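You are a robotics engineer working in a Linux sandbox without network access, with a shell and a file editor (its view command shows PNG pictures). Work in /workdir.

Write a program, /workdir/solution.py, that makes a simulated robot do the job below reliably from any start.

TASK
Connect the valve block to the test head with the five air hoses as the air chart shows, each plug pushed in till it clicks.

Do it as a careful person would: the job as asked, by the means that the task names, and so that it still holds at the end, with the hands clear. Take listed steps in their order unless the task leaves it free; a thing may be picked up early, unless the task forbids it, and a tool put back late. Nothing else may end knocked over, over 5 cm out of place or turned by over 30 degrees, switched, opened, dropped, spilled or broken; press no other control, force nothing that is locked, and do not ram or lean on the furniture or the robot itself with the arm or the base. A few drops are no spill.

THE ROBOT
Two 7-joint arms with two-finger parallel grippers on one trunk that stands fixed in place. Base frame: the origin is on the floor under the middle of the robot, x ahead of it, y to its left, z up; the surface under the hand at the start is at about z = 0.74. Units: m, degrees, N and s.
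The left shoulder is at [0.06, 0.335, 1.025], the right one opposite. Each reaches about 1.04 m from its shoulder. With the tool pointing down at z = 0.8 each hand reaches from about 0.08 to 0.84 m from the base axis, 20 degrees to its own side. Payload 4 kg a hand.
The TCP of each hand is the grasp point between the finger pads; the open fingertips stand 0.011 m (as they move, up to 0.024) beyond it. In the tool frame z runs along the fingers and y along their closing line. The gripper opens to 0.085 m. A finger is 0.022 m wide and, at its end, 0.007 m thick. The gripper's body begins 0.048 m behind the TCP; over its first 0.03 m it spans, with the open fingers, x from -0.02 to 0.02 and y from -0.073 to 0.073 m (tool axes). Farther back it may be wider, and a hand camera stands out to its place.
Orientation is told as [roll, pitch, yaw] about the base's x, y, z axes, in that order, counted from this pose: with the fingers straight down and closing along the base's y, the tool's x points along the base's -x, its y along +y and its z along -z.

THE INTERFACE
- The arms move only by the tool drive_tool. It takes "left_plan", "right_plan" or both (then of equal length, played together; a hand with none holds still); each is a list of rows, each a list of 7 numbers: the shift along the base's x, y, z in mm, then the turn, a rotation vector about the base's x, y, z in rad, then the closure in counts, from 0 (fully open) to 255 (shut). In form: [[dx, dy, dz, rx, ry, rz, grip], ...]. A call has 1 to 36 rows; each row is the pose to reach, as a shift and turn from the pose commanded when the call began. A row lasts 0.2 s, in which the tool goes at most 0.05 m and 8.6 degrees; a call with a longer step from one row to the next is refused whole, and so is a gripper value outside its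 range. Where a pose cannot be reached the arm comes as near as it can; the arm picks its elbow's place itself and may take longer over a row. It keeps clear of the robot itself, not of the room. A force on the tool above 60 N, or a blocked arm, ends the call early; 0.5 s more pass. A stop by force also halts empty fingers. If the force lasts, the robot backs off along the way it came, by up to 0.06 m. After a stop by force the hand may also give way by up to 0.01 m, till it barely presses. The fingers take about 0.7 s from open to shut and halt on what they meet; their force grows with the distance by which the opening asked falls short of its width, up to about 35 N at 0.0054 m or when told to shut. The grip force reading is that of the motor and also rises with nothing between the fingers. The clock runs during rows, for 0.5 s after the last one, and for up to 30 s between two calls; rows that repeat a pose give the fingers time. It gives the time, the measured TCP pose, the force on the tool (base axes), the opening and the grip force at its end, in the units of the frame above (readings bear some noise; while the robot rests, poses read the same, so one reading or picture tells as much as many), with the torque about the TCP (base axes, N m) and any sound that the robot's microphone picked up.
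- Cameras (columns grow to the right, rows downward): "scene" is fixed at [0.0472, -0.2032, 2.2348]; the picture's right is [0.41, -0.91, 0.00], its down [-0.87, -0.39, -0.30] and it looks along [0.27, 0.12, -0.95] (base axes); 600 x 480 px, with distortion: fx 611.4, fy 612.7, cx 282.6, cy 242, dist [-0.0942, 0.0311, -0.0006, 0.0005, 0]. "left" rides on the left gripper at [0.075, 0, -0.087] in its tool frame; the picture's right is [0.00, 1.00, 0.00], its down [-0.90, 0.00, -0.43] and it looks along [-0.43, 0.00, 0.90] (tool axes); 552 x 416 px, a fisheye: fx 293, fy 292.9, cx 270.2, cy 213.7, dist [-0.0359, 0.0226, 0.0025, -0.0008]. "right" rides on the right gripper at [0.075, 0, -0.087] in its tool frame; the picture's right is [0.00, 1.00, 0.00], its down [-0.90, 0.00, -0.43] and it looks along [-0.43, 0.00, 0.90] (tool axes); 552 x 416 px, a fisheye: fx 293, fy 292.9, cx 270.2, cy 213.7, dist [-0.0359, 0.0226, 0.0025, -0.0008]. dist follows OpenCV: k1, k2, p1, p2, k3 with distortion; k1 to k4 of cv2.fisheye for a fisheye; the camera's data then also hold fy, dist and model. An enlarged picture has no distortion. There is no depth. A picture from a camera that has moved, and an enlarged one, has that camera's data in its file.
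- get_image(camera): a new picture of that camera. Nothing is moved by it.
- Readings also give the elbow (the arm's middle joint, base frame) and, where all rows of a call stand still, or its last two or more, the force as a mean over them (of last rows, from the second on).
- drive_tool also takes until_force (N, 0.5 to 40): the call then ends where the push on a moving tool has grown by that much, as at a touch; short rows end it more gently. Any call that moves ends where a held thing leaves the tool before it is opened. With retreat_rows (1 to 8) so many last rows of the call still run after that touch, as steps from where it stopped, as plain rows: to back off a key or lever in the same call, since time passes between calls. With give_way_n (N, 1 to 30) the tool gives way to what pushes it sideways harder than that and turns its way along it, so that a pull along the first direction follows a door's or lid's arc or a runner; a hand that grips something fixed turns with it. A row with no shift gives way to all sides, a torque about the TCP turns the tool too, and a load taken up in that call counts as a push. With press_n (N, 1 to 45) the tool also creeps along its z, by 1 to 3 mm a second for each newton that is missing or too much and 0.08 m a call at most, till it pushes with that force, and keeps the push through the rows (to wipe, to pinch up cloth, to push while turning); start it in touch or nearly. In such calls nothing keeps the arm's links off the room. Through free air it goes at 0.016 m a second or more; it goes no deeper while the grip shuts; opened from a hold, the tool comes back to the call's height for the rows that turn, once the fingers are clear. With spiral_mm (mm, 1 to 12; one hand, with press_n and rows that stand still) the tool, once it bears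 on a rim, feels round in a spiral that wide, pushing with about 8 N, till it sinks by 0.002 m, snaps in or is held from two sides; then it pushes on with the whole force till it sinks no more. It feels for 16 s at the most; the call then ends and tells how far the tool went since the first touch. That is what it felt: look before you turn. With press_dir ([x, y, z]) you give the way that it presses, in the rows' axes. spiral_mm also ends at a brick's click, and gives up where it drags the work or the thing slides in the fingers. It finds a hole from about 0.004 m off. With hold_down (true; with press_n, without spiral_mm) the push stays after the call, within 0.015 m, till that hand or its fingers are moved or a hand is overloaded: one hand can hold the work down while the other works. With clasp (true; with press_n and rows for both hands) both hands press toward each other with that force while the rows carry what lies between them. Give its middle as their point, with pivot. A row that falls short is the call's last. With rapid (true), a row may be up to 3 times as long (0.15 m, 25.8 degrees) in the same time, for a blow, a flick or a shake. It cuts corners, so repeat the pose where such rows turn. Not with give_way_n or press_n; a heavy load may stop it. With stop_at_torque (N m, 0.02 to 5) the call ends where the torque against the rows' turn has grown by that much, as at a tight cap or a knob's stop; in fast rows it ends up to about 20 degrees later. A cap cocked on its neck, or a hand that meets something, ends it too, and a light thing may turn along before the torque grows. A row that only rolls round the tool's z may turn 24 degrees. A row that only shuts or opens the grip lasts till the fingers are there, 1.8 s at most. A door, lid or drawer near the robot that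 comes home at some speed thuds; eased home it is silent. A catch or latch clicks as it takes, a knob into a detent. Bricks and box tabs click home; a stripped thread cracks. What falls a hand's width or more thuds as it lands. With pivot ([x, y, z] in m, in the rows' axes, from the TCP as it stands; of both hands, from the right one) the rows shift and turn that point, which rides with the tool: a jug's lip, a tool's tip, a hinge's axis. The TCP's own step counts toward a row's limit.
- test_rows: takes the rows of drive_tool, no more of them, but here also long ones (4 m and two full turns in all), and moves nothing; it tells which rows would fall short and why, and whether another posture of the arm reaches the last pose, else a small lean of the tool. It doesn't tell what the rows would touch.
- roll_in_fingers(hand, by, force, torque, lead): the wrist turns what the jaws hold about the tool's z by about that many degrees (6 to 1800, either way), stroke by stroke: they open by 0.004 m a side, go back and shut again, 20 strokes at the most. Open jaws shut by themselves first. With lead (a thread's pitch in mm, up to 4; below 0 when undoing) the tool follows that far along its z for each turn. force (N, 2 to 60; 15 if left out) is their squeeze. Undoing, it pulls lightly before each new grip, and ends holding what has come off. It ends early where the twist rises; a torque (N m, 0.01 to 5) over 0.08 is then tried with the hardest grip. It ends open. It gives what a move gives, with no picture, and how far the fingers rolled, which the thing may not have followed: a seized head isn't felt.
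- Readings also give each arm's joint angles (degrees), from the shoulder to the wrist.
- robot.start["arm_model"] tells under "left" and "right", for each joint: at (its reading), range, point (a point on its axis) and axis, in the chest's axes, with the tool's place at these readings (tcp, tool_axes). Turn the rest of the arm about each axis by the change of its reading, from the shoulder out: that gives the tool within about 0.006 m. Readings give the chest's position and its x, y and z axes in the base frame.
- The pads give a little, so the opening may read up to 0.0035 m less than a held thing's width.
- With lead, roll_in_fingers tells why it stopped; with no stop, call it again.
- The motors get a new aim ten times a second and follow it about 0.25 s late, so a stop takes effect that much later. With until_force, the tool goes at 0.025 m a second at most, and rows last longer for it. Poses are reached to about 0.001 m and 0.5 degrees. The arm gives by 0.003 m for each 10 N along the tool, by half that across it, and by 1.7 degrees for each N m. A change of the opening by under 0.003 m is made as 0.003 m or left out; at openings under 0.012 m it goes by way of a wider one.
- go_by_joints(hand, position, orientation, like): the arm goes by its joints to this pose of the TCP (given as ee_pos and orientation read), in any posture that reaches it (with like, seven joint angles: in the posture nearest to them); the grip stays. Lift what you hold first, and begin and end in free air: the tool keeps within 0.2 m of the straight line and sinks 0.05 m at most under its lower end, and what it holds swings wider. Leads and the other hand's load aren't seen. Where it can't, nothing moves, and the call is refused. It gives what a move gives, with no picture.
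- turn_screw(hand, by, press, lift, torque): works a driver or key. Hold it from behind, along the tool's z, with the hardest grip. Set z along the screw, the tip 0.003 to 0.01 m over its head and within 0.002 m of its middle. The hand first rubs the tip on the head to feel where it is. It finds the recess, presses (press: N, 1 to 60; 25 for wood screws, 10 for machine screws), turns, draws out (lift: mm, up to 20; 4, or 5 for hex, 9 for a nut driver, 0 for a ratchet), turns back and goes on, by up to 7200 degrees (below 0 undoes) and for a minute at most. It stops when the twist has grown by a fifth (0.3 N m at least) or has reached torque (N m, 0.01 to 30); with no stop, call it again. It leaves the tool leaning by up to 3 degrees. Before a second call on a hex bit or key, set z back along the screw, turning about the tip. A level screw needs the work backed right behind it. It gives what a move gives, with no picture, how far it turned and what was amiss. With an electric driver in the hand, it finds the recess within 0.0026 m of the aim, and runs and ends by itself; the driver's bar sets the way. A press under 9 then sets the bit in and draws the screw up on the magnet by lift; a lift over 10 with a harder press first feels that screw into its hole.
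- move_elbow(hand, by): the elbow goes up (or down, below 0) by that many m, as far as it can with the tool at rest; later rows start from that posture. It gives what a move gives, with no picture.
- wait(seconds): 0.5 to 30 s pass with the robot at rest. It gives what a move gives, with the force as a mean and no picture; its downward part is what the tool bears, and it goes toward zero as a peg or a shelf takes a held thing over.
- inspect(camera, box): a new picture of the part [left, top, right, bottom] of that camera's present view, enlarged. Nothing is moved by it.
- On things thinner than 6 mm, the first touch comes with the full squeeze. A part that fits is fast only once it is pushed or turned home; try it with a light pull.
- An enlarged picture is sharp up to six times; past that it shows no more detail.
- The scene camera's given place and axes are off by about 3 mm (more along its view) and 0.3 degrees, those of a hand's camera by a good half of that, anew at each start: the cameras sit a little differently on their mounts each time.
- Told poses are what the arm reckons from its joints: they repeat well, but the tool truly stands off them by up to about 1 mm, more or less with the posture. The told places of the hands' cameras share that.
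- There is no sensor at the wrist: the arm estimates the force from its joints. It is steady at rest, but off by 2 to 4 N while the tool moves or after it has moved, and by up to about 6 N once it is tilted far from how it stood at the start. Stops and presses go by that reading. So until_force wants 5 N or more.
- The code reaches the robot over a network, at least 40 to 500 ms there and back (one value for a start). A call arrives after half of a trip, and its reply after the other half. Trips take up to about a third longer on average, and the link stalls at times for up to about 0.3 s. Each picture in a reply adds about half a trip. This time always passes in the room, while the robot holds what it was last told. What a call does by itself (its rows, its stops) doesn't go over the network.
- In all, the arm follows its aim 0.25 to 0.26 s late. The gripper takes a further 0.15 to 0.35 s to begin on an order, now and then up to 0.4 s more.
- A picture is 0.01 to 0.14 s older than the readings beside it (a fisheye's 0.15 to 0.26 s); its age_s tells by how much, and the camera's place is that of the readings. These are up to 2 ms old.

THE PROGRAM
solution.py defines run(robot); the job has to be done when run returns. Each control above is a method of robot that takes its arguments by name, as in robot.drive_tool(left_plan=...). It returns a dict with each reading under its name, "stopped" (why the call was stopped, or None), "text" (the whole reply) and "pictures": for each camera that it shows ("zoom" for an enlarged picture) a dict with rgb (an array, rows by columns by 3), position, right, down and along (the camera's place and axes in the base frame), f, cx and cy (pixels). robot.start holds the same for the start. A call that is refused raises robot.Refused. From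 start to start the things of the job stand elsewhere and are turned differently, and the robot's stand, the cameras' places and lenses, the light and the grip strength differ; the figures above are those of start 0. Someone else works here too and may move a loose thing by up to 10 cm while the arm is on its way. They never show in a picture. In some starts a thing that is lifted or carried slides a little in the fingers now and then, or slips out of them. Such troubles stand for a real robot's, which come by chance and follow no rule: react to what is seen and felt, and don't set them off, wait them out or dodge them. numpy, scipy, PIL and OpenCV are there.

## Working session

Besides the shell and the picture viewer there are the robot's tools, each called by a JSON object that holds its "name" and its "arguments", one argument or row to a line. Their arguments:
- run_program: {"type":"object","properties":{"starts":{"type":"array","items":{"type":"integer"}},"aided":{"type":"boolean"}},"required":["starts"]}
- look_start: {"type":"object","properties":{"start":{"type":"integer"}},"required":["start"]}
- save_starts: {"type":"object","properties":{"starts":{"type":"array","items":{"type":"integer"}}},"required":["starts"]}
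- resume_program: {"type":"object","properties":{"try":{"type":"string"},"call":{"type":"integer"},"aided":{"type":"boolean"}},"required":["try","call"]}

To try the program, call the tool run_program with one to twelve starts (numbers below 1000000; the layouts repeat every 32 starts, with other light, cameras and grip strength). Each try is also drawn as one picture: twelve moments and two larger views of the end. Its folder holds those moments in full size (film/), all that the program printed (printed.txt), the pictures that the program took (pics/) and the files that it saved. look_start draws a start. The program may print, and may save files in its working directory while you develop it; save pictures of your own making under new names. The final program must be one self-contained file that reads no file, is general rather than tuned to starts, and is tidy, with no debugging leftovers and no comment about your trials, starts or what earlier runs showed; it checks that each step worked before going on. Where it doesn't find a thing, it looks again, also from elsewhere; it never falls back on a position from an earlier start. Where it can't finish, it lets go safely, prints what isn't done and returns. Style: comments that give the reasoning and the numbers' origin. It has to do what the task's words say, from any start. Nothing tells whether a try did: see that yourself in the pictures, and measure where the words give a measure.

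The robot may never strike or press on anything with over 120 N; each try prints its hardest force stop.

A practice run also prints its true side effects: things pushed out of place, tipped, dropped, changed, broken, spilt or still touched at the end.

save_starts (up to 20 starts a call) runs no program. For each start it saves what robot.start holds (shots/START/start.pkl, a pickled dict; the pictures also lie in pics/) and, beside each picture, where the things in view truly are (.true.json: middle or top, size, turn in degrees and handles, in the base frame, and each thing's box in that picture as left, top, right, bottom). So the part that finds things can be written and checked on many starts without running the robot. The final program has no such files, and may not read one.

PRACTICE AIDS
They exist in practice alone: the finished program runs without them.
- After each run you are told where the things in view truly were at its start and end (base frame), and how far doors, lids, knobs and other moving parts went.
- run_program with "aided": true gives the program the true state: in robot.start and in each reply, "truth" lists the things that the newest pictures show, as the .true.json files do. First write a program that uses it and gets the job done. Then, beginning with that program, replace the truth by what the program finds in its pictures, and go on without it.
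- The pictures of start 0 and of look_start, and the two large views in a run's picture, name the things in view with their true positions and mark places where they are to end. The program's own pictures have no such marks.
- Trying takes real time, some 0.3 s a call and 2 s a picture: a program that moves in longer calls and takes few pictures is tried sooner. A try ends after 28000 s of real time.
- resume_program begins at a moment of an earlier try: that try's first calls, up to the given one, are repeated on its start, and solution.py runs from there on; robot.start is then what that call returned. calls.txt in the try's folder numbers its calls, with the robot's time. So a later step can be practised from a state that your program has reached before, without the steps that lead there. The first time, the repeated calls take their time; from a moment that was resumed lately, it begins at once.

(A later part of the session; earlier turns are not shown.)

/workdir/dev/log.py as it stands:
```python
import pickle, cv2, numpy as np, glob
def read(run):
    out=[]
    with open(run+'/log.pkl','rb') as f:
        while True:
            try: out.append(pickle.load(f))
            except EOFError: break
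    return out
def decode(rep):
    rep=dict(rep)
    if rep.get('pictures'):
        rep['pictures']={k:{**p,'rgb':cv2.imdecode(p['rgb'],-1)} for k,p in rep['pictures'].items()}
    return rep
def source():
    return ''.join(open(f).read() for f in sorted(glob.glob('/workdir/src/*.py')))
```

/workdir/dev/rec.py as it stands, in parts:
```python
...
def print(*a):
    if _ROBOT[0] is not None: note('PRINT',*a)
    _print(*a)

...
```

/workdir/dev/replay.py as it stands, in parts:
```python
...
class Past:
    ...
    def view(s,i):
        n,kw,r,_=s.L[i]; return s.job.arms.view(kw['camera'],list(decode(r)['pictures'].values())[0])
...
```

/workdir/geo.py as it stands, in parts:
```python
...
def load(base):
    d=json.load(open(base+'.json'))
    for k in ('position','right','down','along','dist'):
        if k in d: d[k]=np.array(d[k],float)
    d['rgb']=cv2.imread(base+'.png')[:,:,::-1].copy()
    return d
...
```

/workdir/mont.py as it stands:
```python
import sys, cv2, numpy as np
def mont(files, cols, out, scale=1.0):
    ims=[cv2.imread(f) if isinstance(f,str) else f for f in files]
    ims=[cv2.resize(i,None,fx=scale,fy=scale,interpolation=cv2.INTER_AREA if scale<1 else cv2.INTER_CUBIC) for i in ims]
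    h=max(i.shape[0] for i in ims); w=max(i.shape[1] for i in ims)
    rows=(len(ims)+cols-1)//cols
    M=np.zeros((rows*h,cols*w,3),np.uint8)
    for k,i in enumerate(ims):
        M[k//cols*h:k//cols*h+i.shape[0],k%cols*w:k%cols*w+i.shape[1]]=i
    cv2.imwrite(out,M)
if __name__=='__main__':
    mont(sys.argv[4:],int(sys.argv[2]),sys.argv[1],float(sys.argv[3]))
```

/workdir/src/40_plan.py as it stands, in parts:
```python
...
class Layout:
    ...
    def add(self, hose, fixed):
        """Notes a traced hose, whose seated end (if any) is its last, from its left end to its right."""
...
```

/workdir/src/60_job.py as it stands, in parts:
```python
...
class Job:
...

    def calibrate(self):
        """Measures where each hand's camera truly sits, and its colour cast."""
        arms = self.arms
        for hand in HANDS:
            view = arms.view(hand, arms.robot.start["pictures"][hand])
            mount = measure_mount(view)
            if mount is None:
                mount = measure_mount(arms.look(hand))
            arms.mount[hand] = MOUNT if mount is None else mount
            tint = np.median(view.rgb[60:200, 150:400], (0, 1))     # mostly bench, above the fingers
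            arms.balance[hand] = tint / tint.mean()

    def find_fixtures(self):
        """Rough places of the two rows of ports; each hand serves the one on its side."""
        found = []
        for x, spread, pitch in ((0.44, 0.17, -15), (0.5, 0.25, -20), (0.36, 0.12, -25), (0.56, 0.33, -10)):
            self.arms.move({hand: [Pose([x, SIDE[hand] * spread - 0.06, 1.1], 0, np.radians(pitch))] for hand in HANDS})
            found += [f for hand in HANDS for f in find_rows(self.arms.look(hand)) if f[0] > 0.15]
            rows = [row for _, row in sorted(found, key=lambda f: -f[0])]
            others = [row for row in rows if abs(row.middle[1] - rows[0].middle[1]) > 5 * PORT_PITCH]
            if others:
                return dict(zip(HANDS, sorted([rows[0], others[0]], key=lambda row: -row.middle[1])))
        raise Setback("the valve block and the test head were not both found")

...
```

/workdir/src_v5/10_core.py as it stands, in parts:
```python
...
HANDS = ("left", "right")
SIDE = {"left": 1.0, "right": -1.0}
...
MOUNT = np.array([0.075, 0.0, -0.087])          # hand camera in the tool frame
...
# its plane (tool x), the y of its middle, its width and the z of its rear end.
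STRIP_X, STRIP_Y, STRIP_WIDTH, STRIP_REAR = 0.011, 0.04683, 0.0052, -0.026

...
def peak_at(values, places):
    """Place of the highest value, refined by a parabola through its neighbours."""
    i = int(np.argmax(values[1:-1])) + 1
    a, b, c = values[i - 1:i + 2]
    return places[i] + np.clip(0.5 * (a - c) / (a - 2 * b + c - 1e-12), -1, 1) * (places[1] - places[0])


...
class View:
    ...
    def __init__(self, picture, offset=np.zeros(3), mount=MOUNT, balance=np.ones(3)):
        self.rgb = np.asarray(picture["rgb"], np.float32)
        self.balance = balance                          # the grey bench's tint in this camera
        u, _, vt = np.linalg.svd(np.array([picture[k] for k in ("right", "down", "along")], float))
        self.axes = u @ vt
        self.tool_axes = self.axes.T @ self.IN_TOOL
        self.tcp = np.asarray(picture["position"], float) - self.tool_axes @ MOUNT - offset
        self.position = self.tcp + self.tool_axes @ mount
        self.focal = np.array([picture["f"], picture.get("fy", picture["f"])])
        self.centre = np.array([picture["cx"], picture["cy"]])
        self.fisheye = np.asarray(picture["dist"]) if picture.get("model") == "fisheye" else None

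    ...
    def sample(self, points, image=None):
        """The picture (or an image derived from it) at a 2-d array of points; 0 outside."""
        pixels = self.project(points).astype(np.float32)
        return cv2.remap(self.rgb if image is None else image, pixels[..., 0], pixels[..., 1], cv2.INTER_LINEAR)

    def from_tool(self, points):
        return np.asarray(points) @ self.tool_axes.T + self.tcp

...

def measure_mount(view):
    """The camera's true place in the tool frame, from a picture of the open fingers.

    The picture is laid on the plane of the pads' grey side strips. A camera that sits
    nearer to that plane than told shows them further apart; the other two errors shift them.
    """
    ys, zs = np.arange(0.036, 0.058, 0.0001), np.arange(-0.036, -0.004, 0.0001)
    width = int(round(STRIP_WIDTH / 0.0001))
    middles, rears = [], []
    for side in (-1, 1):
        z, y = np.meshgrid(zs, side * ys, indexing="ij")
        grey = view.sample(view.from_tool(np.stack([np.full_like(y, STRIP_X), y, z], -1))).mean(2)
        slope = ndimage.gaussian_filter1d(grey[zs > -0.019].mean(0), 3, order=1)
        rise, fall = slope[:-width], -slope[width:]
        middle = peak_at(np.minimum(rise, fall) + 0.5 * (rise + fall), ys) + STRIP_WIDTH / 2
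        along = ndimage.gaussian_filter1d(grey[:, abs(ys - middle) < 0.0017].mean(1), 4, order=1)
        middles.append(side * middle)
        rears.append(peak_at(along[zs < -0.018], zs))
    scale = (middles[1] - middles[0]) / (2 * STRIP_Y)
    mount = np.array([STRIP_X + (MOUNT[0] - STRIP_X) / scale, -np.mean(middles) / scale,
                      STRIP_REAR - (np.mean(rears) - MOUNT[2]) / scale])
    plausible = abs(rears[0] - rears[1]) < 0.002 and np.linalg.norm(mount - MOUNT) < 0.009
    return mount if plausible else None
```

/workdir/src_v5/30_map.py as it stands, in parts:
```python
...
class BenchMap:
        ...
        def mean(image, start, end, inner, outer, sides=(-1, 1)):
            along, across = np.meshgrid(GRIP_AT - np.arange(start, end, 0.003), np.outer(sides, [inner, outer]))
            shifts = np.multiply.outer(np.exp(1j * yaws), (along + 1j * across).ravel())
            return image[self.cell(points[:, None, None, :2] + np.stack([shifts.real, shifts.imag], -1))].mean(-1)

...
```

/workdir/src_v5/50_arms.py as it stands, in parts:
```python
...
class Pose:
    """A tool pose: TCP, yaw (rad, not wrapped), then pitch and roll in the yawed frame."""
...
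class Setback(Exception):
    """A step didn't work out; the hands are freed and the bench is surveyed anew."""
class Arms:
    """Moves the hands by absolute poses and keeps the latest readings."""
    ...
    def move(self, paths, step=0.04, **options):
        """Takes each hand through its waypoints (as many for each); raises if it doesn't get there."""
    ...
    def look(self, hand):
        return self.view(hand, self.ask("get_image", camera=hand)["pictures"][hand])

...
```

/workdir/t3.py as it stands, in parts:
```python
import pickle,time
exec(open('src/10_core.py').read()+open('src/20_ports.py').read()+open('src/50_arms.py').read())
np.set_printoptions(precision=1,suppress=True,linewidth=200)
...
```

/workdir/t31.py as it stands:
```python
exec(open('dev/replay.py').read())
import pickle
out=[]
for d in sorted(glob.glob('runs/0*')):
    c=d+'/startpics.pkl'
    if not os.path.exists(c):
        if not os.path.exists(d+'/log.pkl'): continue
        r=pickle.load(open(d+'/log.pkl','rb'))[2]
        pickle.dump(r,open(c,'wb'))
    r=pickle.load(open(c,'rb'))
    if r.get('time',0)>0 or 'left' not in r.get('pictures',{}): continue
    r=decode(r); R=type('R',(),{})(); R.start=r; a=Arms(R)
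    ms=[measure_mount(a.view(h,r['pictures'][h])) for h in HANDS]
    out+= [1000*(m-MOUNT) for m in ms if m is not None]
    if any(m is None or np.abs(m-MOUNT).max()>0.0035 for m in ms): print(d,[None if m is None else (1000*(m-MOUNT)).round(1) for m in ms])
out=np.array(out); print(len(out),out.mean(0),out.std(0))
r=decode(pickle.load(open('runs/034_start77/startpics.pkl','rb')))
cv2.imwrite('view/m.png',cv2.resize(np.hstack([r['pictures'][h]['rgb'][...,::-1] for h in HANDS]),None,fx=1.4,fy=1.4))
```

View /workdir/view/m.png

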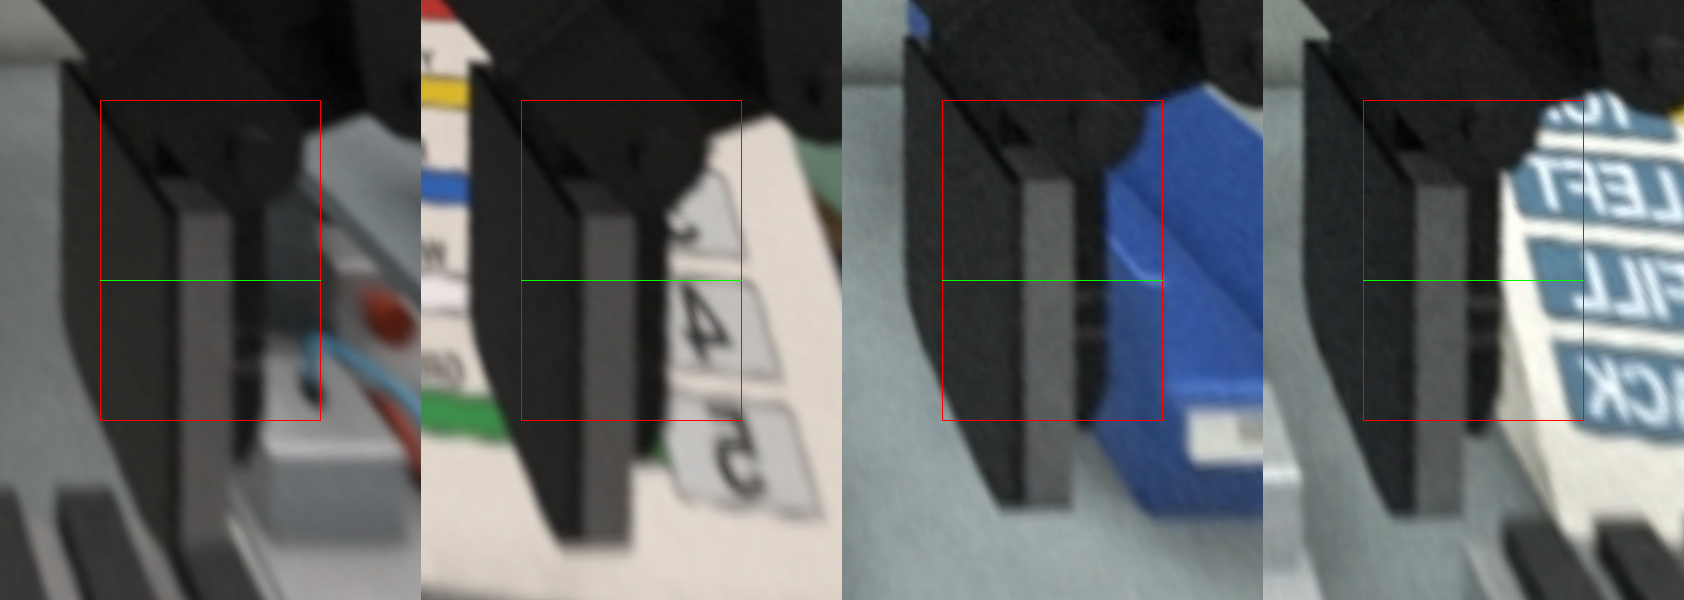

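```bash
cd /workdir && cat > t33.py <<'EOF'
exec(open('dev/replay.py').read())
import pickle
def mm2(view,dbg=None):
    ys, zs = np.arange(0.029, 0.060, 0.0001), np.arange(-0.036, -0.004, 0.0001)
    across = np.arange(-0.009, 0.0046, 0.0001)
    pattern = ndimage.gaussian_filter1d((abs(across) < STRIP_WIDTH / 2).astype(np.float32), 4)
    middles, rears, matches = [], [], []
    for side in (-1, 1):
        z, y = np.meshgrid(zs, side * ys, indexing="ij")
        grey = view.sample(view.from_tool(np.stack([np.full_like(y, STRIP_X), y, z], -1))).mean(2)
        match = cv2.matchTemplate(grey[zs > -0.019].mean(0)[None], pattern[None], cv2.TM_CCOEFF_NORMED)[0]
        middle = peak_at(match, ys - across[0])
        along = ndimage.gaussian_filter1d(grey[:, abs(ys - middle) < 0.0017].mean(1), 4, order=1)
        middles.append(side * middle); matches.append(match.max())
        rears.append(peak_at(along[zs < -0.018], zs))
        if dbg is not None:
            o=match.copy(); o[abs(ys[:len(o)]-across[0]-middle)<0.004]=0
            dbg.append((match.max(),o.max()))
    scale = (middles[1] - middles[0]) / (2 * STRIP_Y)
    mount = np.array([STRIP_X + (MOUNT[0] - STRIP_X) / scale, -np.mean(middles) / scale,
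                      STRIP_REAR - (np.mean(rears) - MOUNT[2]) / scale])
    return mount, rears[0]-rears[1]
D=[];dbg=[];RR=[];seen=set()
for d in sorted(glob.glob('runs/0*')):
    c=d+'/startpics.pkl'
    if not os.path.exists(c): continue
    k=d.split('start')[1]
    r=pickle.load(open(c,'rb'))
    if r.get('time',0)>0 or 'left' not in r.get('pictures',{}) or k in seen: continue
    seen.add(k)
    r=decode(r); R=type('R',(),{})(); R.start=r; a=Arms(R)
    for h in HANDS:
        v=a.view(h,r['pictures'][h]); m=measure_mount(v); m2,dr=mm2(v,dbg); RR.append(dr)
        if m is None: print(d,h,1000*(m2-MOUNT),dr,dbg[-2:])
        else: D.append(1000*(m2-m))
D=np.array(D); dbg=np.array(dbg); print(len(D),D.mean(0),D.std(0),np.abs(D).max(0)); print(np.sort(dbg[:,0])[:8],np.sort(dbg[:,1])[-8:], np.sort(np.abs(RR))[-5:]*1000)
EOF
python t33.py
```

```text
runs/034_start77 right [ 2.349  1.501 -0.523] -0.000602566239237802 [(np.float32(0.9769459), np.float32(0.30056837)), (np.float32(0.98920834), np.float32(0.8912639))]
93 [ 0.091 -0.002 -0.089] [0.021 0.016 0.021] [0.148 0.056 0.141]
[0.91  0.92  0.921 0.923 0.931 0.932 0.935 0.94 ] [0.786 0.792 0.8   0.807 0.84  0.86  0.872 0.891] [0.501 0.505 0.559 0.603 0.623]
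```

```bash
cd /workdir && sed -i 's/match = cv2.matchTemplate(grey\[zs > -0.019\].mean(0)\[None\]/match = cv2.matchTemplate(np.log(grey[zs > -0.019].mean(0) + 5)[None]/' t33.py && python t33.py
```

```text
runs/034_start77 right [ 2.351  1.496 -0.525] -0.000602566239237802 [(np.float32(0.96072334), np.float32(0.35278487)), (np.float32(0.9834345), np.float32(0.79121786))]
93 [ 0.095 -0.004 -0.093] [0.024 0.016 0.023] [0.155 0.066 0.147]
[0.839 0.857 0.86  0.865 0.872 0.872 0.875 0.882] [0.706 0.713 0.716 0.717 0.728 0.76  0.782 0.791] [0.501 0.505 0.559 0.603 0.623]
```

```bash
cd /workdir && cat src/50_arms.py
```

```text
# ======================================================================== motion

class Pose:
    """A tool pose: TCP, yaw (rad, not wrapped), then pitch and roll in the yawed frame."""

    def __init__(self, position, yaw=0.0, pitch=0.0, roll=0.0):
        self.position = np.array(position, float)
        self.angles = np.array([yaw, pitch, roll], float)

    @property
    def rotation(self):
        return Rotation.from_euler("ZYX", self.angles)

    @property
    def axes(self):
        return self.rotation.as_matrix() @ TOOL_DOWN

    def moved(self, shift):
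        return Pose(self.position + shift, *self.angles)

    def at_height(self, z):
        return self.moved((z - self.position[2]) * UP)

    def backed(self, distance):
        """Drawn back along the fingers."""
        return self.moved(self.rotation.apply(distance * UP))

    def turned(self, angles, pivot):
        """With these changes of yaw, pitch and roll, turned about that point."""
        turn = Pose(pivot, *(self.angles + angles))
        return turn.moved((turn.rotation * self.rotation.inv()).apply(self.position - pivot))

    def toward(self, other, share):
        return Pose(self.position + share * (other.position - self.position),
                    *(self.angles + share * (other.angles - self.angles)))


class Setback(Exception):
    """A step didn't work out; the hands are freed and the bench is surveyed anew."""


class Arms:
    """Moves the hands by absolute poses and keeps the latest readings."""

    MAX_ROWS = 36

    def __init__(self, robot):
        self.robot = robot
        self.reading = robot.start
        self.grip = {hand: OPEN for hand in HANDS}
        self.clicks = 0
        self.offset, self.mount, self.balance = {}, {}, {}
        for hand in HANDS:
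            picture = robot.start["pictures"][hand]
            # Camera places and TCP readings differ by a small fixed shift; work in the TCP's frame.
            self.offset[hand] = View(picture).tcp - self.pose(hand).position
            self.mount[hand], self.balance[hand] = MOUNT, np.ones(3)

    def pose(self, hand):
        rotation = Rotation.from_euler("xyz", self.reading[hand + "_orientation"], degrees=True)
        yaw, pitch, roll = rotation.as_euler("ZYX")
        return Pose(self.reading[hand + "_ee_pos"], self.wrist_yaw(hand, yaw), pitch, roll)

    @staticmethod
    def wrist_yaw(hand, yaw):
        """The yaw as this wrist gets there: it turns 300 degrees outward, but only 30 inward."""
        return SIDE[hand] * ((SIDE[hand] * yaw + np.pi / 4) % (2 * np.pi) - np.pi / 4)

    def width(self, hand):
        return self.reading[hand + "_width"]

    def ask(self, control, **arguments):
        try:
            reply = getattr(self.robot, control)(**arguments)
        except self.robot.Refused as refusal:
            raise Setback(f"{control} was refused: {refusal}") from refusal
        self.clicks += str(reply.get("heard")).count("snap")
        return reply

    def call(self, control, **arguments):
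        self.reading = self.ask(control, **arguments)
        return self.reading

    def rows(self, hand, poses):
        """drive_tool rows for these poses, counted from where the tool is now."""
        now = self.pose(hand)
        return [[*map(float, 1000 * (p.position - now.position)),
                 *map(float, (p.rotation * now.rotation.inv()).as_rotvec()), self.grip[hand]] for p in poses]

    def move(self, paths, step=0.04, **options):
        """Takes each hand through its waypoints (as many for each); raises if it doesn't get there."""
        tracks = {hand: [self.pose(hand)] for hand in paths}
        for leg in zip(*paths.values()):
            starts = [tracks[hand][-1] for hand in paths]
            count = 1 + int(max(max(np.linalg.norm(b.position - a.position) / step,
                                    np.linalg.norm(b.angles - a.angles) / np.radians(7.5))
                                for a, b in zip(starts, leg)))
            for hand, a, b in zip(paths, starts, leg):
                tracks[hand] += [a.toward(b, k / count) for k in range(1, count + 1)]
        # The last pose is repeated so that readings and pictures show the arm at rest.
        tracks = {hand: track[1:] + track[-1:] for hand, track in tracks.items()}
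        total = len(next(iter(tracks.values())))
        self.keep_apart([tracks.get(hand, [self.pose(hand)] * total) for hand in HANDS])
        # A row's turn is a rotation vector, so a call must stay well under half a turn.
        first = 0
        while first < total:
            last = first + 1
            while last < min(total, first + self.MAX_ROWS) and all(
                    abs(track[last].angles[0] - track[first].angles[0]) < 2.5 for track in tracks.values()):
                last += 1
            plans = {hand + "_plan": self.rows(hand, track[first:last]) for hand, track in tracks.items()}
            if self.call("drive_tool", **plans, **options)["stopped"]:
                raise Setback(self.reading["stopped"])
            first = last
        for hand, track in tracks.items():
            now, goal = self.pose(hand), track[-1]
            if (np.linalg.norm(now.position - goal.position) > 0.008
                    or (now.rotation * goal.rotation.inv()).magnitude() > np.radians(4)):
                raise Setback(f"the {hand} hand fell short of {goal.position.round(3)}")

    def keep_apart(self, tracks):
        """The robot doesn't keep its two grippers off each other, so refuse what brings them together."""
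        def gap(poses):
            left, right = (p.position + p.rotation.apply(GRIPPER - FINGERTIP * UP) for p in poses)
            return np.linalg.norm(left[:, None] - right, axis=-1).min()

        allowed = min(0.04, gap([self.pose(hand) for hand in HANDS]) - 0.002)
        if any(gap(poses) < allowed for poses in zip(*tracks)):
            raise Setback("the hands would meet")

    def relax(self, hand):
        """Gives way until the hand no longer presses, so that it stands where it is told to."""
        for _ in range(4):
            force = np.array(self.reading[hand + "_force"])
            if np.linalg.norm(force) < 6:               # readings are off by up to 4 N
                break
            # Pressing level, the arm stands off its aim by about half a millimetre per newton.
            self.call("drive_tool", **{hand + "_plan": [[*(0.5 * force).tolist(), 0, 0, 0, self.grip[hand]]] * 2})

    def set_grip(self, values):
        self.grip.update(values)
        self.call("drive_tool", **{hand + "_plan": [[0, 0, 0, 0, 0, 0, value]] * 2 for hand, value in values.items()})

    def view(self, hand, picture):
        return View(picture, self.offset[hand], self.mount[hand], self.balance[hand])

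    def look(self, hand):
        return self.view(hand, self.ask("get_image", camera=hand)["pictures"][hand])

    def enlarge(self, hand, middle, half):
        """An enlarged picture round that pixel, 'half' pixels to each side if the frame allows."""
        height, width = self.robot.start["pictures"][hand]["rgb"].shape[:2]
        half = np.minimum(half, [width / 2, height / 2])
        middle = np.clip(middle, half, [width, height] - half)
        box = [int(v) for v in (*(middle - half), *(middle + half))]
        return self.view(hand, self.ask("inspect", camera=hand, box=box)["pictures"]["zoom"])

    def look_at(self, hand, point, half):
        pose = self.pose(hand)
        right, down, along = View.IN_TOOL @ pose.axes.T
        expected = dict(self.robot.start["pictures"][hand], right=right, down=down, along=along,
                        position=pose.position + pose.axes @ MOUNT + self.offset[hand])
        return self.enlarge(hand, self.view(hand, expected).project(point), half)
```

```bash
cd /workdir && cat src/20_ports.py src/25_chart.py
```

```text
# ======================================================================== ports

class Row:
    """Five ports side by side; index 0 is the leftmost. 'inward' is the way a plug goes in."""

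    def __init__(self, middle, yaw):
        self.middle, self.yaw = np.array(middle, float), float(yaw)
        self.inward = heading(yaw)
        self.leftward = heading(yaw + np.pi / 2)
        self.ports = self.middle + np.outer(2 - np.arange(5), self.leftward) * PORT_PITCH
        self.boxes = []                                 # the fixture's bulk, once its kind is known

    def local(self, points):
        """Points as (inward, leftward, up) from the middle port's mouth."""
        return (np.asarray(points) - self.middle) @ np.array([self.inward, self.leftward, UP]).T


def brassiness(rgb):
    """About 0.6 on brass (and yellow), 0 or less on grey and blue."""
    return (np.minimum(rgb[..., 0], 1.25 * rgb[..., 1]) - rgb[..., 2]) / (rgb.max(-1) + 20)


def find_rows(view):
    """Rough rows of five brass couplers in a wide picture, as (score, Row), best first."""
    step = 0.003
    x, y = np.meshgrid(np.arange(0.35, 0.9, step), np.arange(-0.6, 0.6, step), indexing="ij")
    # Seen from above and in front, a coupler's blob lies about 8 mm behind its mouth.
    points = np.stack([x + 0.008, y, np.full_like(x, BENCH_Z + PORT_HEIGHT)], -1)
    brass = cv2.blur(view.sample(points, np.maximum(brassiness(view.rgb), 0)), (3, 5))
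    best, best_yaw = np.zeros_like(brass), np.zeros_like(brass)
    for yaw in np.radians(np.arange(-20, 21, 2.5)):
        def shifted(k):
            return ndimage.shift(brass, k * PORT_PITCH / step * heading(yaw + np.pi / 2)[:2], order=1)
        # All five teeth of the comb must be brass and the gaps between them not.
        score = np.min([shifted(k) for k in range(-2, 3)], 0) - np.mean([shifted(k + 0.5) for k in range(-2, 2)], 0)
        best_yaw[score > best] = yaw
        best = np.maximum(best, score)
    peaks = np.argwhere((best == ndimage.maximum_filter(best, 41)) & (best > 0.08))
    found = [(best[i, j], Row([x[i, j], y[i, j], BENCH_Z + PORT_HEIGHT], best_yaw[i, j])) for i, j in peaks]
    return sorted(found, key=lambda f: -f[0])


def find_bores(view):
    """Pixel centres of the bores in an enlarged picture: dark ellipses ringed by brass."""
    rgb = cv2.GaussianBlur(view.rgb, (0, 0), 0.8)
    brass = brassiness(rgb) > 0.25
    solid = ndimage.binary_fill_holes(brass)
    labels, _ = ndimage.label(solid & ~brass)
    bores = []
    for number, box in enumerate(ndimage.find_objects(labels), 1):
        # The bore's inner wall may shine like brass, so take the hull of its steel lip.
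        hull = cv2.convexHull(np.argwhere(labels[box] == number)[:, ::-1].astype(np.int32))
        moments = cv2.moments(hull)
        if moments["m00"] < 40:
            continue
        inside = cv2.fillConvexPoly(np.zeros(labels[box].shape, np.uint8), hull, 1) > 0
        middle = np.array([moments["m10"], moments["m01"]]) / moments["m00"] + [box[1].start, box[0].start]
        if np.percentile(rgb[box][inside].mean(-1), 40) < 0.6 * np.median(rgb[brass].mean(-1)):
            bores.append(middle)
    return np.array(bores).reshape(-1, 2)


def fit_row(row, views):
    """The row that fits the bores seen in close views; None if they don't form one."""
    seen = [(view, bores) for view in views for bores in [find_bores(view)] if len(bores) >= 3]
    if len(seen) < 2:
        return None

    def misses(p):
        ports = Row(p[:3], p[3]).ports
        gaps = [view.project(ports)[:, None] - bores for view, bores in seen]
        return np.concatenate([g[np.arange(5), np.linalg.norm(g, axis=2).argmin(1)] for g in gaps])

    p = np.r_[row.middle, row.yaw]
    for softness in (10.0, 1.0):
        p = optimize.least_squares(lambda q: misses(q).ravel(), p, loss="cauchy", f_scale=softness,
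                                   x_scale=[0.001, 0.001, 0.001, 0.01]).x
    hit = (np.linalg.norm(misses(p), axis=1) < 2.5).reshape(-1, 5)
    return Row(p[:3], p[3]) if hit.any(0).all() and (hit.sum(1) >= 3).sum() >= 2 else None


# ======================================================================== the chart

def hue_and_chroma(rgb, floor):
    a = rgb[..., 0] - 0.5 * (rgb[..., 1] + rgb[..., 2])
    b = 0.866 * (rgb[..., 1] - rgb[..., 2])
    return np.degrees(np.arctan2(b, a)), np.hypot(a, b) / (rgb.max(-1) + floor)


def hue_gap(hue, colour):
    return abs((hue - HUES[colour] + 180) % 360 - 180)


def find_bars(view):
    """The pixels of the chart's red, yellow and green bars: long patches on a bright sheet."""
    hue, chroma = hue_and_chroma(view.rgb, 15)
    grey = view.rgb.mean(-1)
    bars = []
    for colour in ("red", "yellow", "green"):
        labels, _ = ndimage.label((chroma > 0.35) & (hue_gap(hue, colour) < 25))
        best, best_score = None, 0.0
        for number in np.flatnonzero(np.bincount(labels.ravel())[1:] > 150) + 1:
            patch = (labels == number).astype(np.uint8)
            rim = cv2.dilate(patch, np.ones((11, 11))) > cv2.dilate(patch, np.ones((7, 7)))
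            score = patch.sum() * ramp(np.median(grey[rim]) / np.percentile(grey, 97), 0.8, 0.9)
            if score > best_score:
                best, best_score = np.argwhere(patch)[:, ::-1], score
        bars.append(best)
    return None if any(bar is None for bar in bars) else bars


def lettering(patch):
    """The writing in a label's picture, cut to its extent and scaled to a common size."""
    ink = abs(patch - np.median(np.r_[patch[0], patch[-1], patch[:, 0], patch[:, -1]]))
    labels, _ = ndimage.label(ink > 0.5 * np.percentile(ink, 98))
    # Letters fill a good part of the height; the label's frame is either flat or fills it all.
    letters = [number for number, box in enumerate(ndimage.find_objects(labels), 1)
               if 0.2 < (box[0].stop - box[0].start) / len(ink) < 0.99]
    rows, columns = np.nonzero(np.isin(labels, letters))
    if len(rows) < 20:
        return np.zeros(48 * 16)
    ink = cv2.resize(ink[rows.min():rows.max() + 1, columns.min():columns.max() + 1], (48, 16),
                     interpolation=cv2.INTER_AREA)
    ink = cv2.GaussianBlur(ink, (0, 0), 1.0).ravel()
    return unit(ink - ink.mean())


def port_labels(row, view):
    """The lettering on the fixture's face, 11 to 32 mm above each port."""
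    up, left = np.meshgrid(np.arange(0.032, 0.011, -0.0003), np.arange(0.0178, -0.0178, -0.0003), indexing="ij")
    face = COUPLER_LENGTH * row.inward + left[..., None] * row.leftward + up[..., None] * UP
    return np.array([lettering(view.sample(port + face).mean(-1)) for port in row.ports])


def read_chart(view, labels):
    """{colour: {hand: port index}} from an enlarged picture of the chart, or None.

    Each line of the chart is a label, a bar in the hose's colour and a second label. The bars'
    ends give the sheet's perspective; the labels are then matched with those at the ports.
    """
    bars = find_bars(view)
    if bars is None:
        return None
    ends = []
    for pixels in bars:
        middle = pixels.mean(0)
        direction = np.linalg.svd(pixels - middle, full_matrices=False)[2][0]
        along = (pixels - middle) @ direction
        pair = middle + np.outer(np.percentile(along, [0.5, 99.5]), direction)
        ends.append(pair[np.argsort(-view.rays(pair)[:, 1])])           # left end first
    ends.sort(key=lambda pair: -view.rays(pair.mean(0))[2])             # top bar first
    # Sheet coordinates: a bar is 200 long, the lines lie 40 apart, the labels adjoin the bars.
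    columns = [np.arange(-52, -5, 0.5), np.arange(204, 294, 0.5)]
    best, best_match = None, 0.0
    for top, bottom in [(a, b) for a in range(3) for b in range(a + 2, 5)]:
        corners = np.float32([[0, 40 * top], [200, 40 * top], [0, 40 * bottom], [200, 40 * bottom]])
        warp = cv2.getPerspectiveTransform(corners, np.float32([*ends[0], *ends[-1]]))

        def cut(xs, line, half):
            grid = np.stack(np.meshgrid(xs, 40 * line + np.arange(-half, half, 0.5)), -1)
            pixels = cv2.perspectiveTransform(grid, warp).astype(np.float32)
            return cv2.remap(view.rgb, pixels[..., 0], pixels[..., 1], cv2.INTER_LINEAR)

        paints = np.array([np.median(cut(np.arange(20.0, 180), line, 2), (0, 1)) for line in range(5)])
        colours = [min(HUES, key=lambda c: hue_gap(hue, c)) if chroma > 0.3 else "white"
                   for hue, chroma in zip(*hue_and_chroma(paints, 15))]
        if set(colours) != set(COLOURS):
            continue
        written = [np.array([lettering(cut(xs, line, 14.5).mean(-1)) for line in range(5)]) for xs in columns]
        for hands in (HANDS, HANDS[::-1]):
            likeness = [column @ labels[hand].T for column, hand in zip(written, hands)]
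            ports = [table.argmax(1) for table in likeness]
            match = min(table.max(1).min() for table in likeness)
            if match > max(best_match, 0.75) and all(len(set(p)) == 5 for p in ports):
                best_match = match
                best = {colour: {hand: int(p[line]) for hand, p in zip(hands, ports)}
                        for line, colour in enumerate(colours)}
    return best
```

```bash
cd /workdir && cp -r src src_v6 && python - <<'EOF'
import re
p='src/10_core.py'; s=open(p).read()
a=s.index('def measure_mount(view):')
s=s[:a]+'''def measure_mount(view):
    """The camera's true place in the tool frame, from a picture of the open fingers; None if unclear.

    The picture is laid on the plane of the pads' grey side strips. A camera that sits
    nearer to that plane than told shows them further apart; the other two errors shift them.
    """
    ys, zs = np.arange(0.029, 0.060, 0.0001), np.arange(-0.036, -0.004, 0.0001)
    # Across a finger: its black inner face, the grey strip, its black back.
    across = np.arange(-0.009, 0.0046, 0.0001)
    pattern = ndimage.gaussian_filter1d((abs(across) < STRIP_WIDTH / 2).astype(np.float32), 4)
    middles, rears = [], []
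    for side in (-1, 1):
        z, y = np.meshgrid(zs, side * ys, indexing="ij")
        grey = view.sample(view.from_tool(np.stack([np.full_like(y, STRIP_X), y, z], -1))).mean(2)
        match = cv2.matchTemplate(np.log(grey[zs > -0.019].mean(0) + 5)[None], pattern[None], cv2.TM_CCOEFF_NORMED)[0]
        if match.max() < 0.8:
            return None
        middle = peak_at(match, ys - across[0])
        along = ndimage.gaussian_filter1d(grey[:, abs(ys - middle) < 0.0017].mean(1), 4, order=1)
        middles.append(side * middle)
        rears.append(peak_at(along[zs < -0.018], zs))
    scale = (middles[1] - middles[0]) / (2 * STRIP_Y)
    mount = [STRIP_X, 0, STRIP_REAR] - ([STRIP_X, np.mean(middles), np.mean(rears)] - view.mount) / scale
    plausible = abs(rears[0] - rears[1]) < 0.002 and np.linalg.norm(mount - MOUNT) < 0.009
    return mount if plausible else None
'''
s=s.replace("        self.balance = balance                          # the grey bench's tint in this camera\n","        self.mount = mount                              # the camera's place in the tool frame\n        self.balance = balance                          # the grey bench's tint in this camera\n")
s=s.replace("0.011, 0.04683, 0.0052, -0.026","0.011, 0.04676, 0.0052, -0.026")
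open(p,'w').write(s)
p='src/60_job.py'; s=open(p).read()
a=s.index('    def calibrate(self):'); b=s.index('    def find_fixtures')
s=s[:a]+'''    def calibrate(self):
        """Measures where each hand's camera truly sits, and its colour cast."""
        arms = self.arms
        for hand in HANDS:
            view = arms.view(hand, arms.robot.start["pictures"][hand])
            tint = np.median(view.rgb[60:200, 150:400], (0, 1))     # mostly bench, above the fingers
            arms.balance[hand] = tint / tint.mean()
            mount = measure_mount(view)
            for x in (0.3, 0.38, 0.46):                             # with something else behind the fingers
                if mount is None:
                    arms.move({side: [Pose([x, SIDE[side] * 0.3, 1.05])] for side in HANDS})
                    mount = measure_mount(arms.look(hand))
            if mount is None:
                raise Setback(f"the {hand} fingers don't show clearly")
            arms.mount[hand] = mount

'''+s[b:]
open(p,'w').write(s)
EOF
python t31.py; cat > t34.py <<'EOF'
exec(open('dev/replay.py').read())
r=decode(pickle.load(open('runs/034_start77/startpics.pkl','rb')))
R=type('R',(),{})(); R.start=r; j=Job(R)
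for k in range(3): j.calibrate(); print({h:1000*(m-MOUNT) for h,m in j.arms.mount.items()})
EOF
python t34.py; ./build.sh
```

```text
runs/013_start3 [array([-0.1,  0. , -0.1]), array([-0.4,  1.3,  5.1])]
runs/014_start3 [array([-0.1,  0. , -0.1]), array([-0.4,  1.3,  5.1])]
runs/015_start8 [array([ 1. , -0.1, -4.6]), array([ 1.1, -1.9, -1. ])]
runs/031_start42 [array([-1.1, -0.2,  2. ]), array([ 0.7, -0.5, -3.8])]
runs/031_start67 [array([-0.8, -0.8,  2.6]), array([ 3.5,  0.1, -2.7])]
runs/034_start64 [array([-0.2,  0.1,  1.8]), array([0.2, 0.5, 4.2])]
runs/034_start83 [array([-0.2,  1.5,  1.4]), array([-3.5,  1.3,  3.7])]
158 [-0.093  0.211 -0.178] [1.41  0.938 1.764]
{'left': array([ 1.616,  0.92 , -3.036]), 'right': array([ 2.252,  1.494, -0.433])}
{'left': array([ 1.616,  0.923, -3.044]), 'right': array([ 2.272,  1.479, -0.456])}
{'left': array([ 1.616,  0.923, -3.044]), 'right': array([ 2.272,  1.479, -0.456])}
```

```bash
cd /workdir && python - <<'EOF'
p='src/60_job.py'; s=open(p).read()
s=s.replace('''            if mount is None:
                raise Setback(f"the {hand} fingers don't show clearly")
            arms.mount[hand] = mount
''','''            if mount is not None:                                   # else the told place has to do
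                arms.mount[hand] = mount
''')
open(p,'w').write(s)
EOF
./build.sh; cat dev/rec.py; cat dev/brief.py
```

```text
# ---------------- development only ----------------
import pickle as _pk, time as _time, traceback as _tb
class Recorder:
    def __init__(s, robot):
        s._r = robot; s.start = robot.start; s.Refused = robot.Refused; s.tag = ''
        s._f = open('log.pkl', 'wb'); s._put('start', {}, robot.start); s.n = 0
    def _put(s, name, kw, rep):
        rep = dict(rep)
        if rep.get('pictures'):
            rep['pictures'] = {k: {**p, 'rgb': cv2.imencode('.png', np.ascontiguousarray(p['rgb']))[1]} for k, p in rep['pictures'].items()}
        _pk.dump((name, kw, rep, s.tag), s._f); s._f.flush()
    def __getattr__(s, name):
        f = getattr(s._r, name)
        def g(**kw):
            try:
                rep = f(**kw)
            except s.Refused as e:
                s._put(name, kw, {'refused': str(e)}); raise
            s.n += 1; s._put(name, kw, rep); s.last = rep
            return rep
        return g
_run = run
def run(robot):
    np.set_printoptions(precision=4, suppress=True, linewidth=200)
    t = _time.process_time()
    _run(Recorder(robot))
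    print('cpu', round(_time.process_time() - t, 1))
_ROBOT=[None]
_Rec=Recorder
class Recorder(_Rec):
    def __init__(s,robot): _Rec.__init__(s,robot); _ROBOT[0]=s
Job.MAX_ROUNDS=34
def note(*a, layout=None, shift=None):
    r=_ROBOT[0]
    txt=' '.join(np.array2string(x,precision=1) if isinstance(x,np.ndarray) else '%.3g'%x if isinstance(x,float) else 'shift %s %s g%.2f at %s yaw %.0f by %s turn %.0f o%.0f lift %.0f cost %.2f'%(x.colour,x.grip.hand,x.gain,x.grip.point[:2].round(3),np.degrees(x.grip.yaw),x.move[:2].round(3),np.degrees(x.turn),1000*x.grip.opening,1000*x.lift,x.grip.cost) if isinstance(x,Shift) else str(x) for x in a)
    with open('notes.txt','a') as f: f.write(f'[{r.n}] {txt}\n')
    if layout is not None:
        M=layout.bench; PAL={'red':(0,0,255),'yellow':(0,220,255),'green':(0,200,0),'blue':(255,120,0),'white':(255,255,255)}
        im=np.zeros(M.seen.shape+(3,),np.float32); im[M.seen]=70; im[M.clutter]=(90,0,90)
        for c in COLOURS: im=im*(1-M.maps[c][...,None])+M.maps[c][...,None]*np.array(PAL[c])
        im=im.astype(np.uint8); im[M.hanging&(im.max(-1)<100)]=(110,110,30)
        px=lambda p:tuple(int(v) for v in M.cell(p)[::-1])
        for h in layout.hoses.values():
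            im[M.cell(h.curve)]=0
            for p in h.plugs:
                if p: cv2.line(im,px(p.at(0.046)),px(p.at(-0.01)),(255,0,255),1)
        if shift:
            pts=np.array([px(layout.on_bench(z)) for z in shift.outcome]); cv2.polylines(im,[pts],False,PAL[shift.colour],1)
            for e in (0,-1): cv2.circle(im,tuple(map(int,pts[e])),6,PAL[shift.colour],1)
            cv2.arrowedLine(im,px(shift.grip.point),px(shift.grip.point+shift.move),(255,0,255),2)
        im=im[::-1,::-1][35:290,50:-50].copy(); cv2.putText(im,f'{r.n} {txt}'[:48],(5,20),0,0.6,(255,255,0),1); cv2.imwrite('map_%03d.png'%r.n,im)
        _pk.dump((layout.chains,shift and (shift.colour,flat(shift.grip.point),flat(shift.move),shift.turn,shift.grip.opening,shift.outcome)),open('chains_%03d.pkl'%r.n,'wb'))
_print=print
def print(*a):
    if _ROBOT[0] is not None: note('PRINT',*a)
    _print(*a)

def true_hold(colour,pose):
    P=[t for t in _ROBOT[0].last.get('truth',[]) if t['name']==colour+' hose plug']
    P=sorted(P,key=lambda t:np.linalg.norm(np.array(t['centre'])-pose.position))[:1]
    return ' '.join('%s tilt %.0f yaw %s'%(np.round(1000*pose.rotation.inv().apply(np.array(t['centre'])-pose.position),1),t.get('tilt',0)-90+np.degrees(pose.angles[1]),t['yaw']) for t in P)
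import sys,re
for d in sys.argv[1:]:
    T=open(d+'/notes.txt').read().splitlines()
    n=lambda k:sum(k in l for l in T)
    print('==',d,'rounds',n(' round '),'holds',n(' hold '),'presses',n(' press '))
    for k,l in enumerate(T):
        w=l.split()
        if w[1]=='PRINT' and 'cpu' not in l and 'All five' not in l or w[1] in('unwind','FAULT','fault'): print('  ',l[:150])
        if w[1]=='press' and '] 0 ' in l: print('  ',l[:150])
        if w[1]=='hold':
            m=re.search(r'\] (\S+) (\S+) \[.*tilt (\S+)',l)
            if m and (abs(float(m[1])-float(m[3]))>2.5 or float(m[2])<0.2 or abs(float(m[3]))>6): print('  ',l[:150])
```

{"name": "run_program", "arguments": {
  "starts": [77],
  "aided": true
}}

```text
start 77: the program ran to its end; ended at 352 s after 157 calls; force stops 0; side effects: none; picture: runs/035_start77/film.png
truly, at the start (base frame, m): blue air hose middle [0.264, 0.011, 0.744]; blue hose plug middle [0.279, 0.296, 0.748], turned 177.0 degrees; blue hose plug middle [0.248, -0.273, 0.748], turned -3.0 degrees; red air hose middle [0.313, -0.086, 0.744]; red hose plug middle [0.312, 0.199, 0.748], turned 180.0 degrees; red hose plug middle [0.313, -0.371, 0.748], turned 0.0 degrees; green air hose middle [0.432, -0.151, 0.746]; green hose plug middle [0.326, 0.104, 0.75], turned -140.0 degrees; green hose plug middle [0.452, -0.431, 0.748], turned -2.0 degrees; yellow air hose middle [0.477, 0.047, 0.744]; yellow hose plug middle [0.474, 0.332, 0.748], turned -176.0 degrees; yellow hose plug middle [0.47, -0.238, 0.748], turned 0.0 degrees; white air hose middle [0.403, 0.028, 0.744]; white hose plug middle [0.387, 0.313, 0.748], turned -177.0 degrees; white hose plug middle [0.419, -0.257, 0.748], turned 3.0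 degrees; air chart middle [0.726, 0.296, 0.873], turned -84.0 degrees
truly, at the end (base frame, m): blue air hose middle [0.378, -0.01, 0.77]; blue hose plug middle [0.52, 0.08, 0.792], turned 90.0 degrees; blue hose plug middle [0.52, -0.108, 0.792], turned 90.0 degrees; red air hose middle [0.389, 0.004, 0.769]; red hose plug middle [0.52, 0.152, 0.792], turned 90.0 degrees; red hose plug middle [0.52, -0.144, 0.792], turned 90.0 degrees; green air hose middle [0.379, -0.085, 0.767]; green hose plug middle [0.52, 0.008, 0.792], turned 90.0 degrees; green hose plug middle [0.52, -0.18, 0.792], turned 91.0 degrees; yellow air hose middle [0.397, -0.051, 0.765]; yellow hose plug middle [0.52, 0.116, 0.791], turned 90.0 degrees; yellow hose plug middle [0.52, -0.216, 0.792], turned 90.0 degrees; white air hose middle [0.39, -0.101, 0.766]; white hose plug middle [0.52, 0.044, 0.792], turned 90.0 degrees; white hose plug middle [0.52, -0.252, 0.792], turned 90.0 degrees; air chart middle [0.726, 0.296, 0.873], turned -84.0 degrees
All five hoses are connected as the chart shows.
cpu 24.1
```

```bash
cd /workdir && python dev/brief.py runs/035_start77; grep -E "hold|lying" runs/035_start77/notes.txt | cut -c1-140; grep -E "hold|lying" runs/034_start77/notes.txt | grep right | cut -c1-140 | head -12
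```

```text
== runs/035_start77 rounds 6 holds 10 presses 10
   [62] hold yellow left [ 10.1   0.2 -14.7] 13.5 0.42039236 [ 10.7   0.2 -15.3] tilt 15 yaw 87.0
[30] lying green left [-0.9  2.8  0.1] 0.989 None
[31] lying green right [-1.6  2.3 -0.1] 0.934 None
[38] hold green left [ 13.    0.1 -19.1] -0.375 0.4257587 [ 11.6  -0.2 -17.5] tilt -1 yaw 90.0
[45] hold green right [ 12.   -0.1 -18.2] 0.75 0.40235972 [ 11.5   0.3 -16.6] tilt 0 yaw 90.0
[54] lying yellow left [-1.   1.2 -0.2] 0.957 None
[55] lying yellow right [-1.1 -0.1 -0.5] 0.978 None
[62] hold yellow left [ 10.1   0.2 -14.7] 13.5 0.42039236 [ 10.7   0.2 -15.3] tilt 15 yaw 87.0
[69] hold yellow right [ 11.1   0.3 -18.1] 1.12 0.4182412 [ 10.1   0.6 -17.1] tilt -0 yaw 90.0
[78] lying white left [-1.  -1.8  0.1] 0.943 None
[79] lying white right [-1.5  2.2  0.2] 0.971 None
[86] hold white left [ 11.3  -0.2 -18.8] 3.94 0.4341599 [ 10.7  -0.3 -17. ] tilt 3 yaw 90.0
[93] hold white right [ 11.5  -0.1 -17.8] 1.88 0.41972837 [ 11.2  -0.1 -16.1] tilt 0 yaw 90.0
[102] lying red left [ 0.4  1.8 -0.3] 0.945 None
[103] lying red right [-0.6  1.9 -0.1] 0.957 None
[110] hold red left [ 11.6   0.2 -19.2] 0.938 0.3826687 [ 10.6   0.2 -17.4] tilt 0 yaw 91.0
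[117] hold red right [ 13.1   0.1 -18.7] 0.938 0.40151292 [ 12.    0.3 -16.5] tilt -1 yaw 90.0
[126] lying blue left [ 0.3  1.2 -0.3] 0.924 None
[127] lying blue right [ 0.3  0.8 -0.1] 0.946 None
[134] hold blue left [ 11.1   0.4 -18.5] 2.81 0.378643 [ 10.1  -0.1 -16.8] tilt 2 yaw 90.0
[141] hold blue right [ 12.7   0.1 -18.4] 0.938 0.35940722 [ 11.4   0.  -17.7] tilt 0 yaw 90.0
[43] lying green right [-4.7  2.  -0.2] 0.945 None
[57] hold green right [ 3.4 -0.6 -9.7] -6.19 0.42762086 [  8.    0.4 -18.3] tilt 0 yaw 90.0
[67] lying yellow right [-5.1 -0.6 -0.1] 0.935 None
[79] lying white right [-4.5  2.3  0.2] 0.986 None
[95] lying red right [-3.4  2.2 -0.3] 0.956 None
[111] lying blue right [-3.8 -0.9 -0.1] 0.957 None
[125] hold blue right [ 2.2 -0.5 -8.8] -7.13 0.4182891 [  7.6   0.3 -18.8] tilt 0 yaw 90.0
[134] lying blue right [-4.2  0.7 -0.1] 0.957 None
[140] hold blue right [ 2.7 -0.7 -8.7] -8.25 0.4051344 [  8.4   0.2 -18.5] tilt -1 yaw 90.0
[145] hold blue right [-1.8 -0.2 -9.7] -27.2 0.39688745 [  8.2  -0.2 -17.9] tilt 0 yaw 92.0
[154] lying blue right [-3.4 -0.6 -0.2] 0.946 None
[160] hold blue right [  7.4  -1.3 -14. ] -5.06 0.32812354 [  8.4  -0.3 -18.8] tilt 0 yaw 90.0
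```

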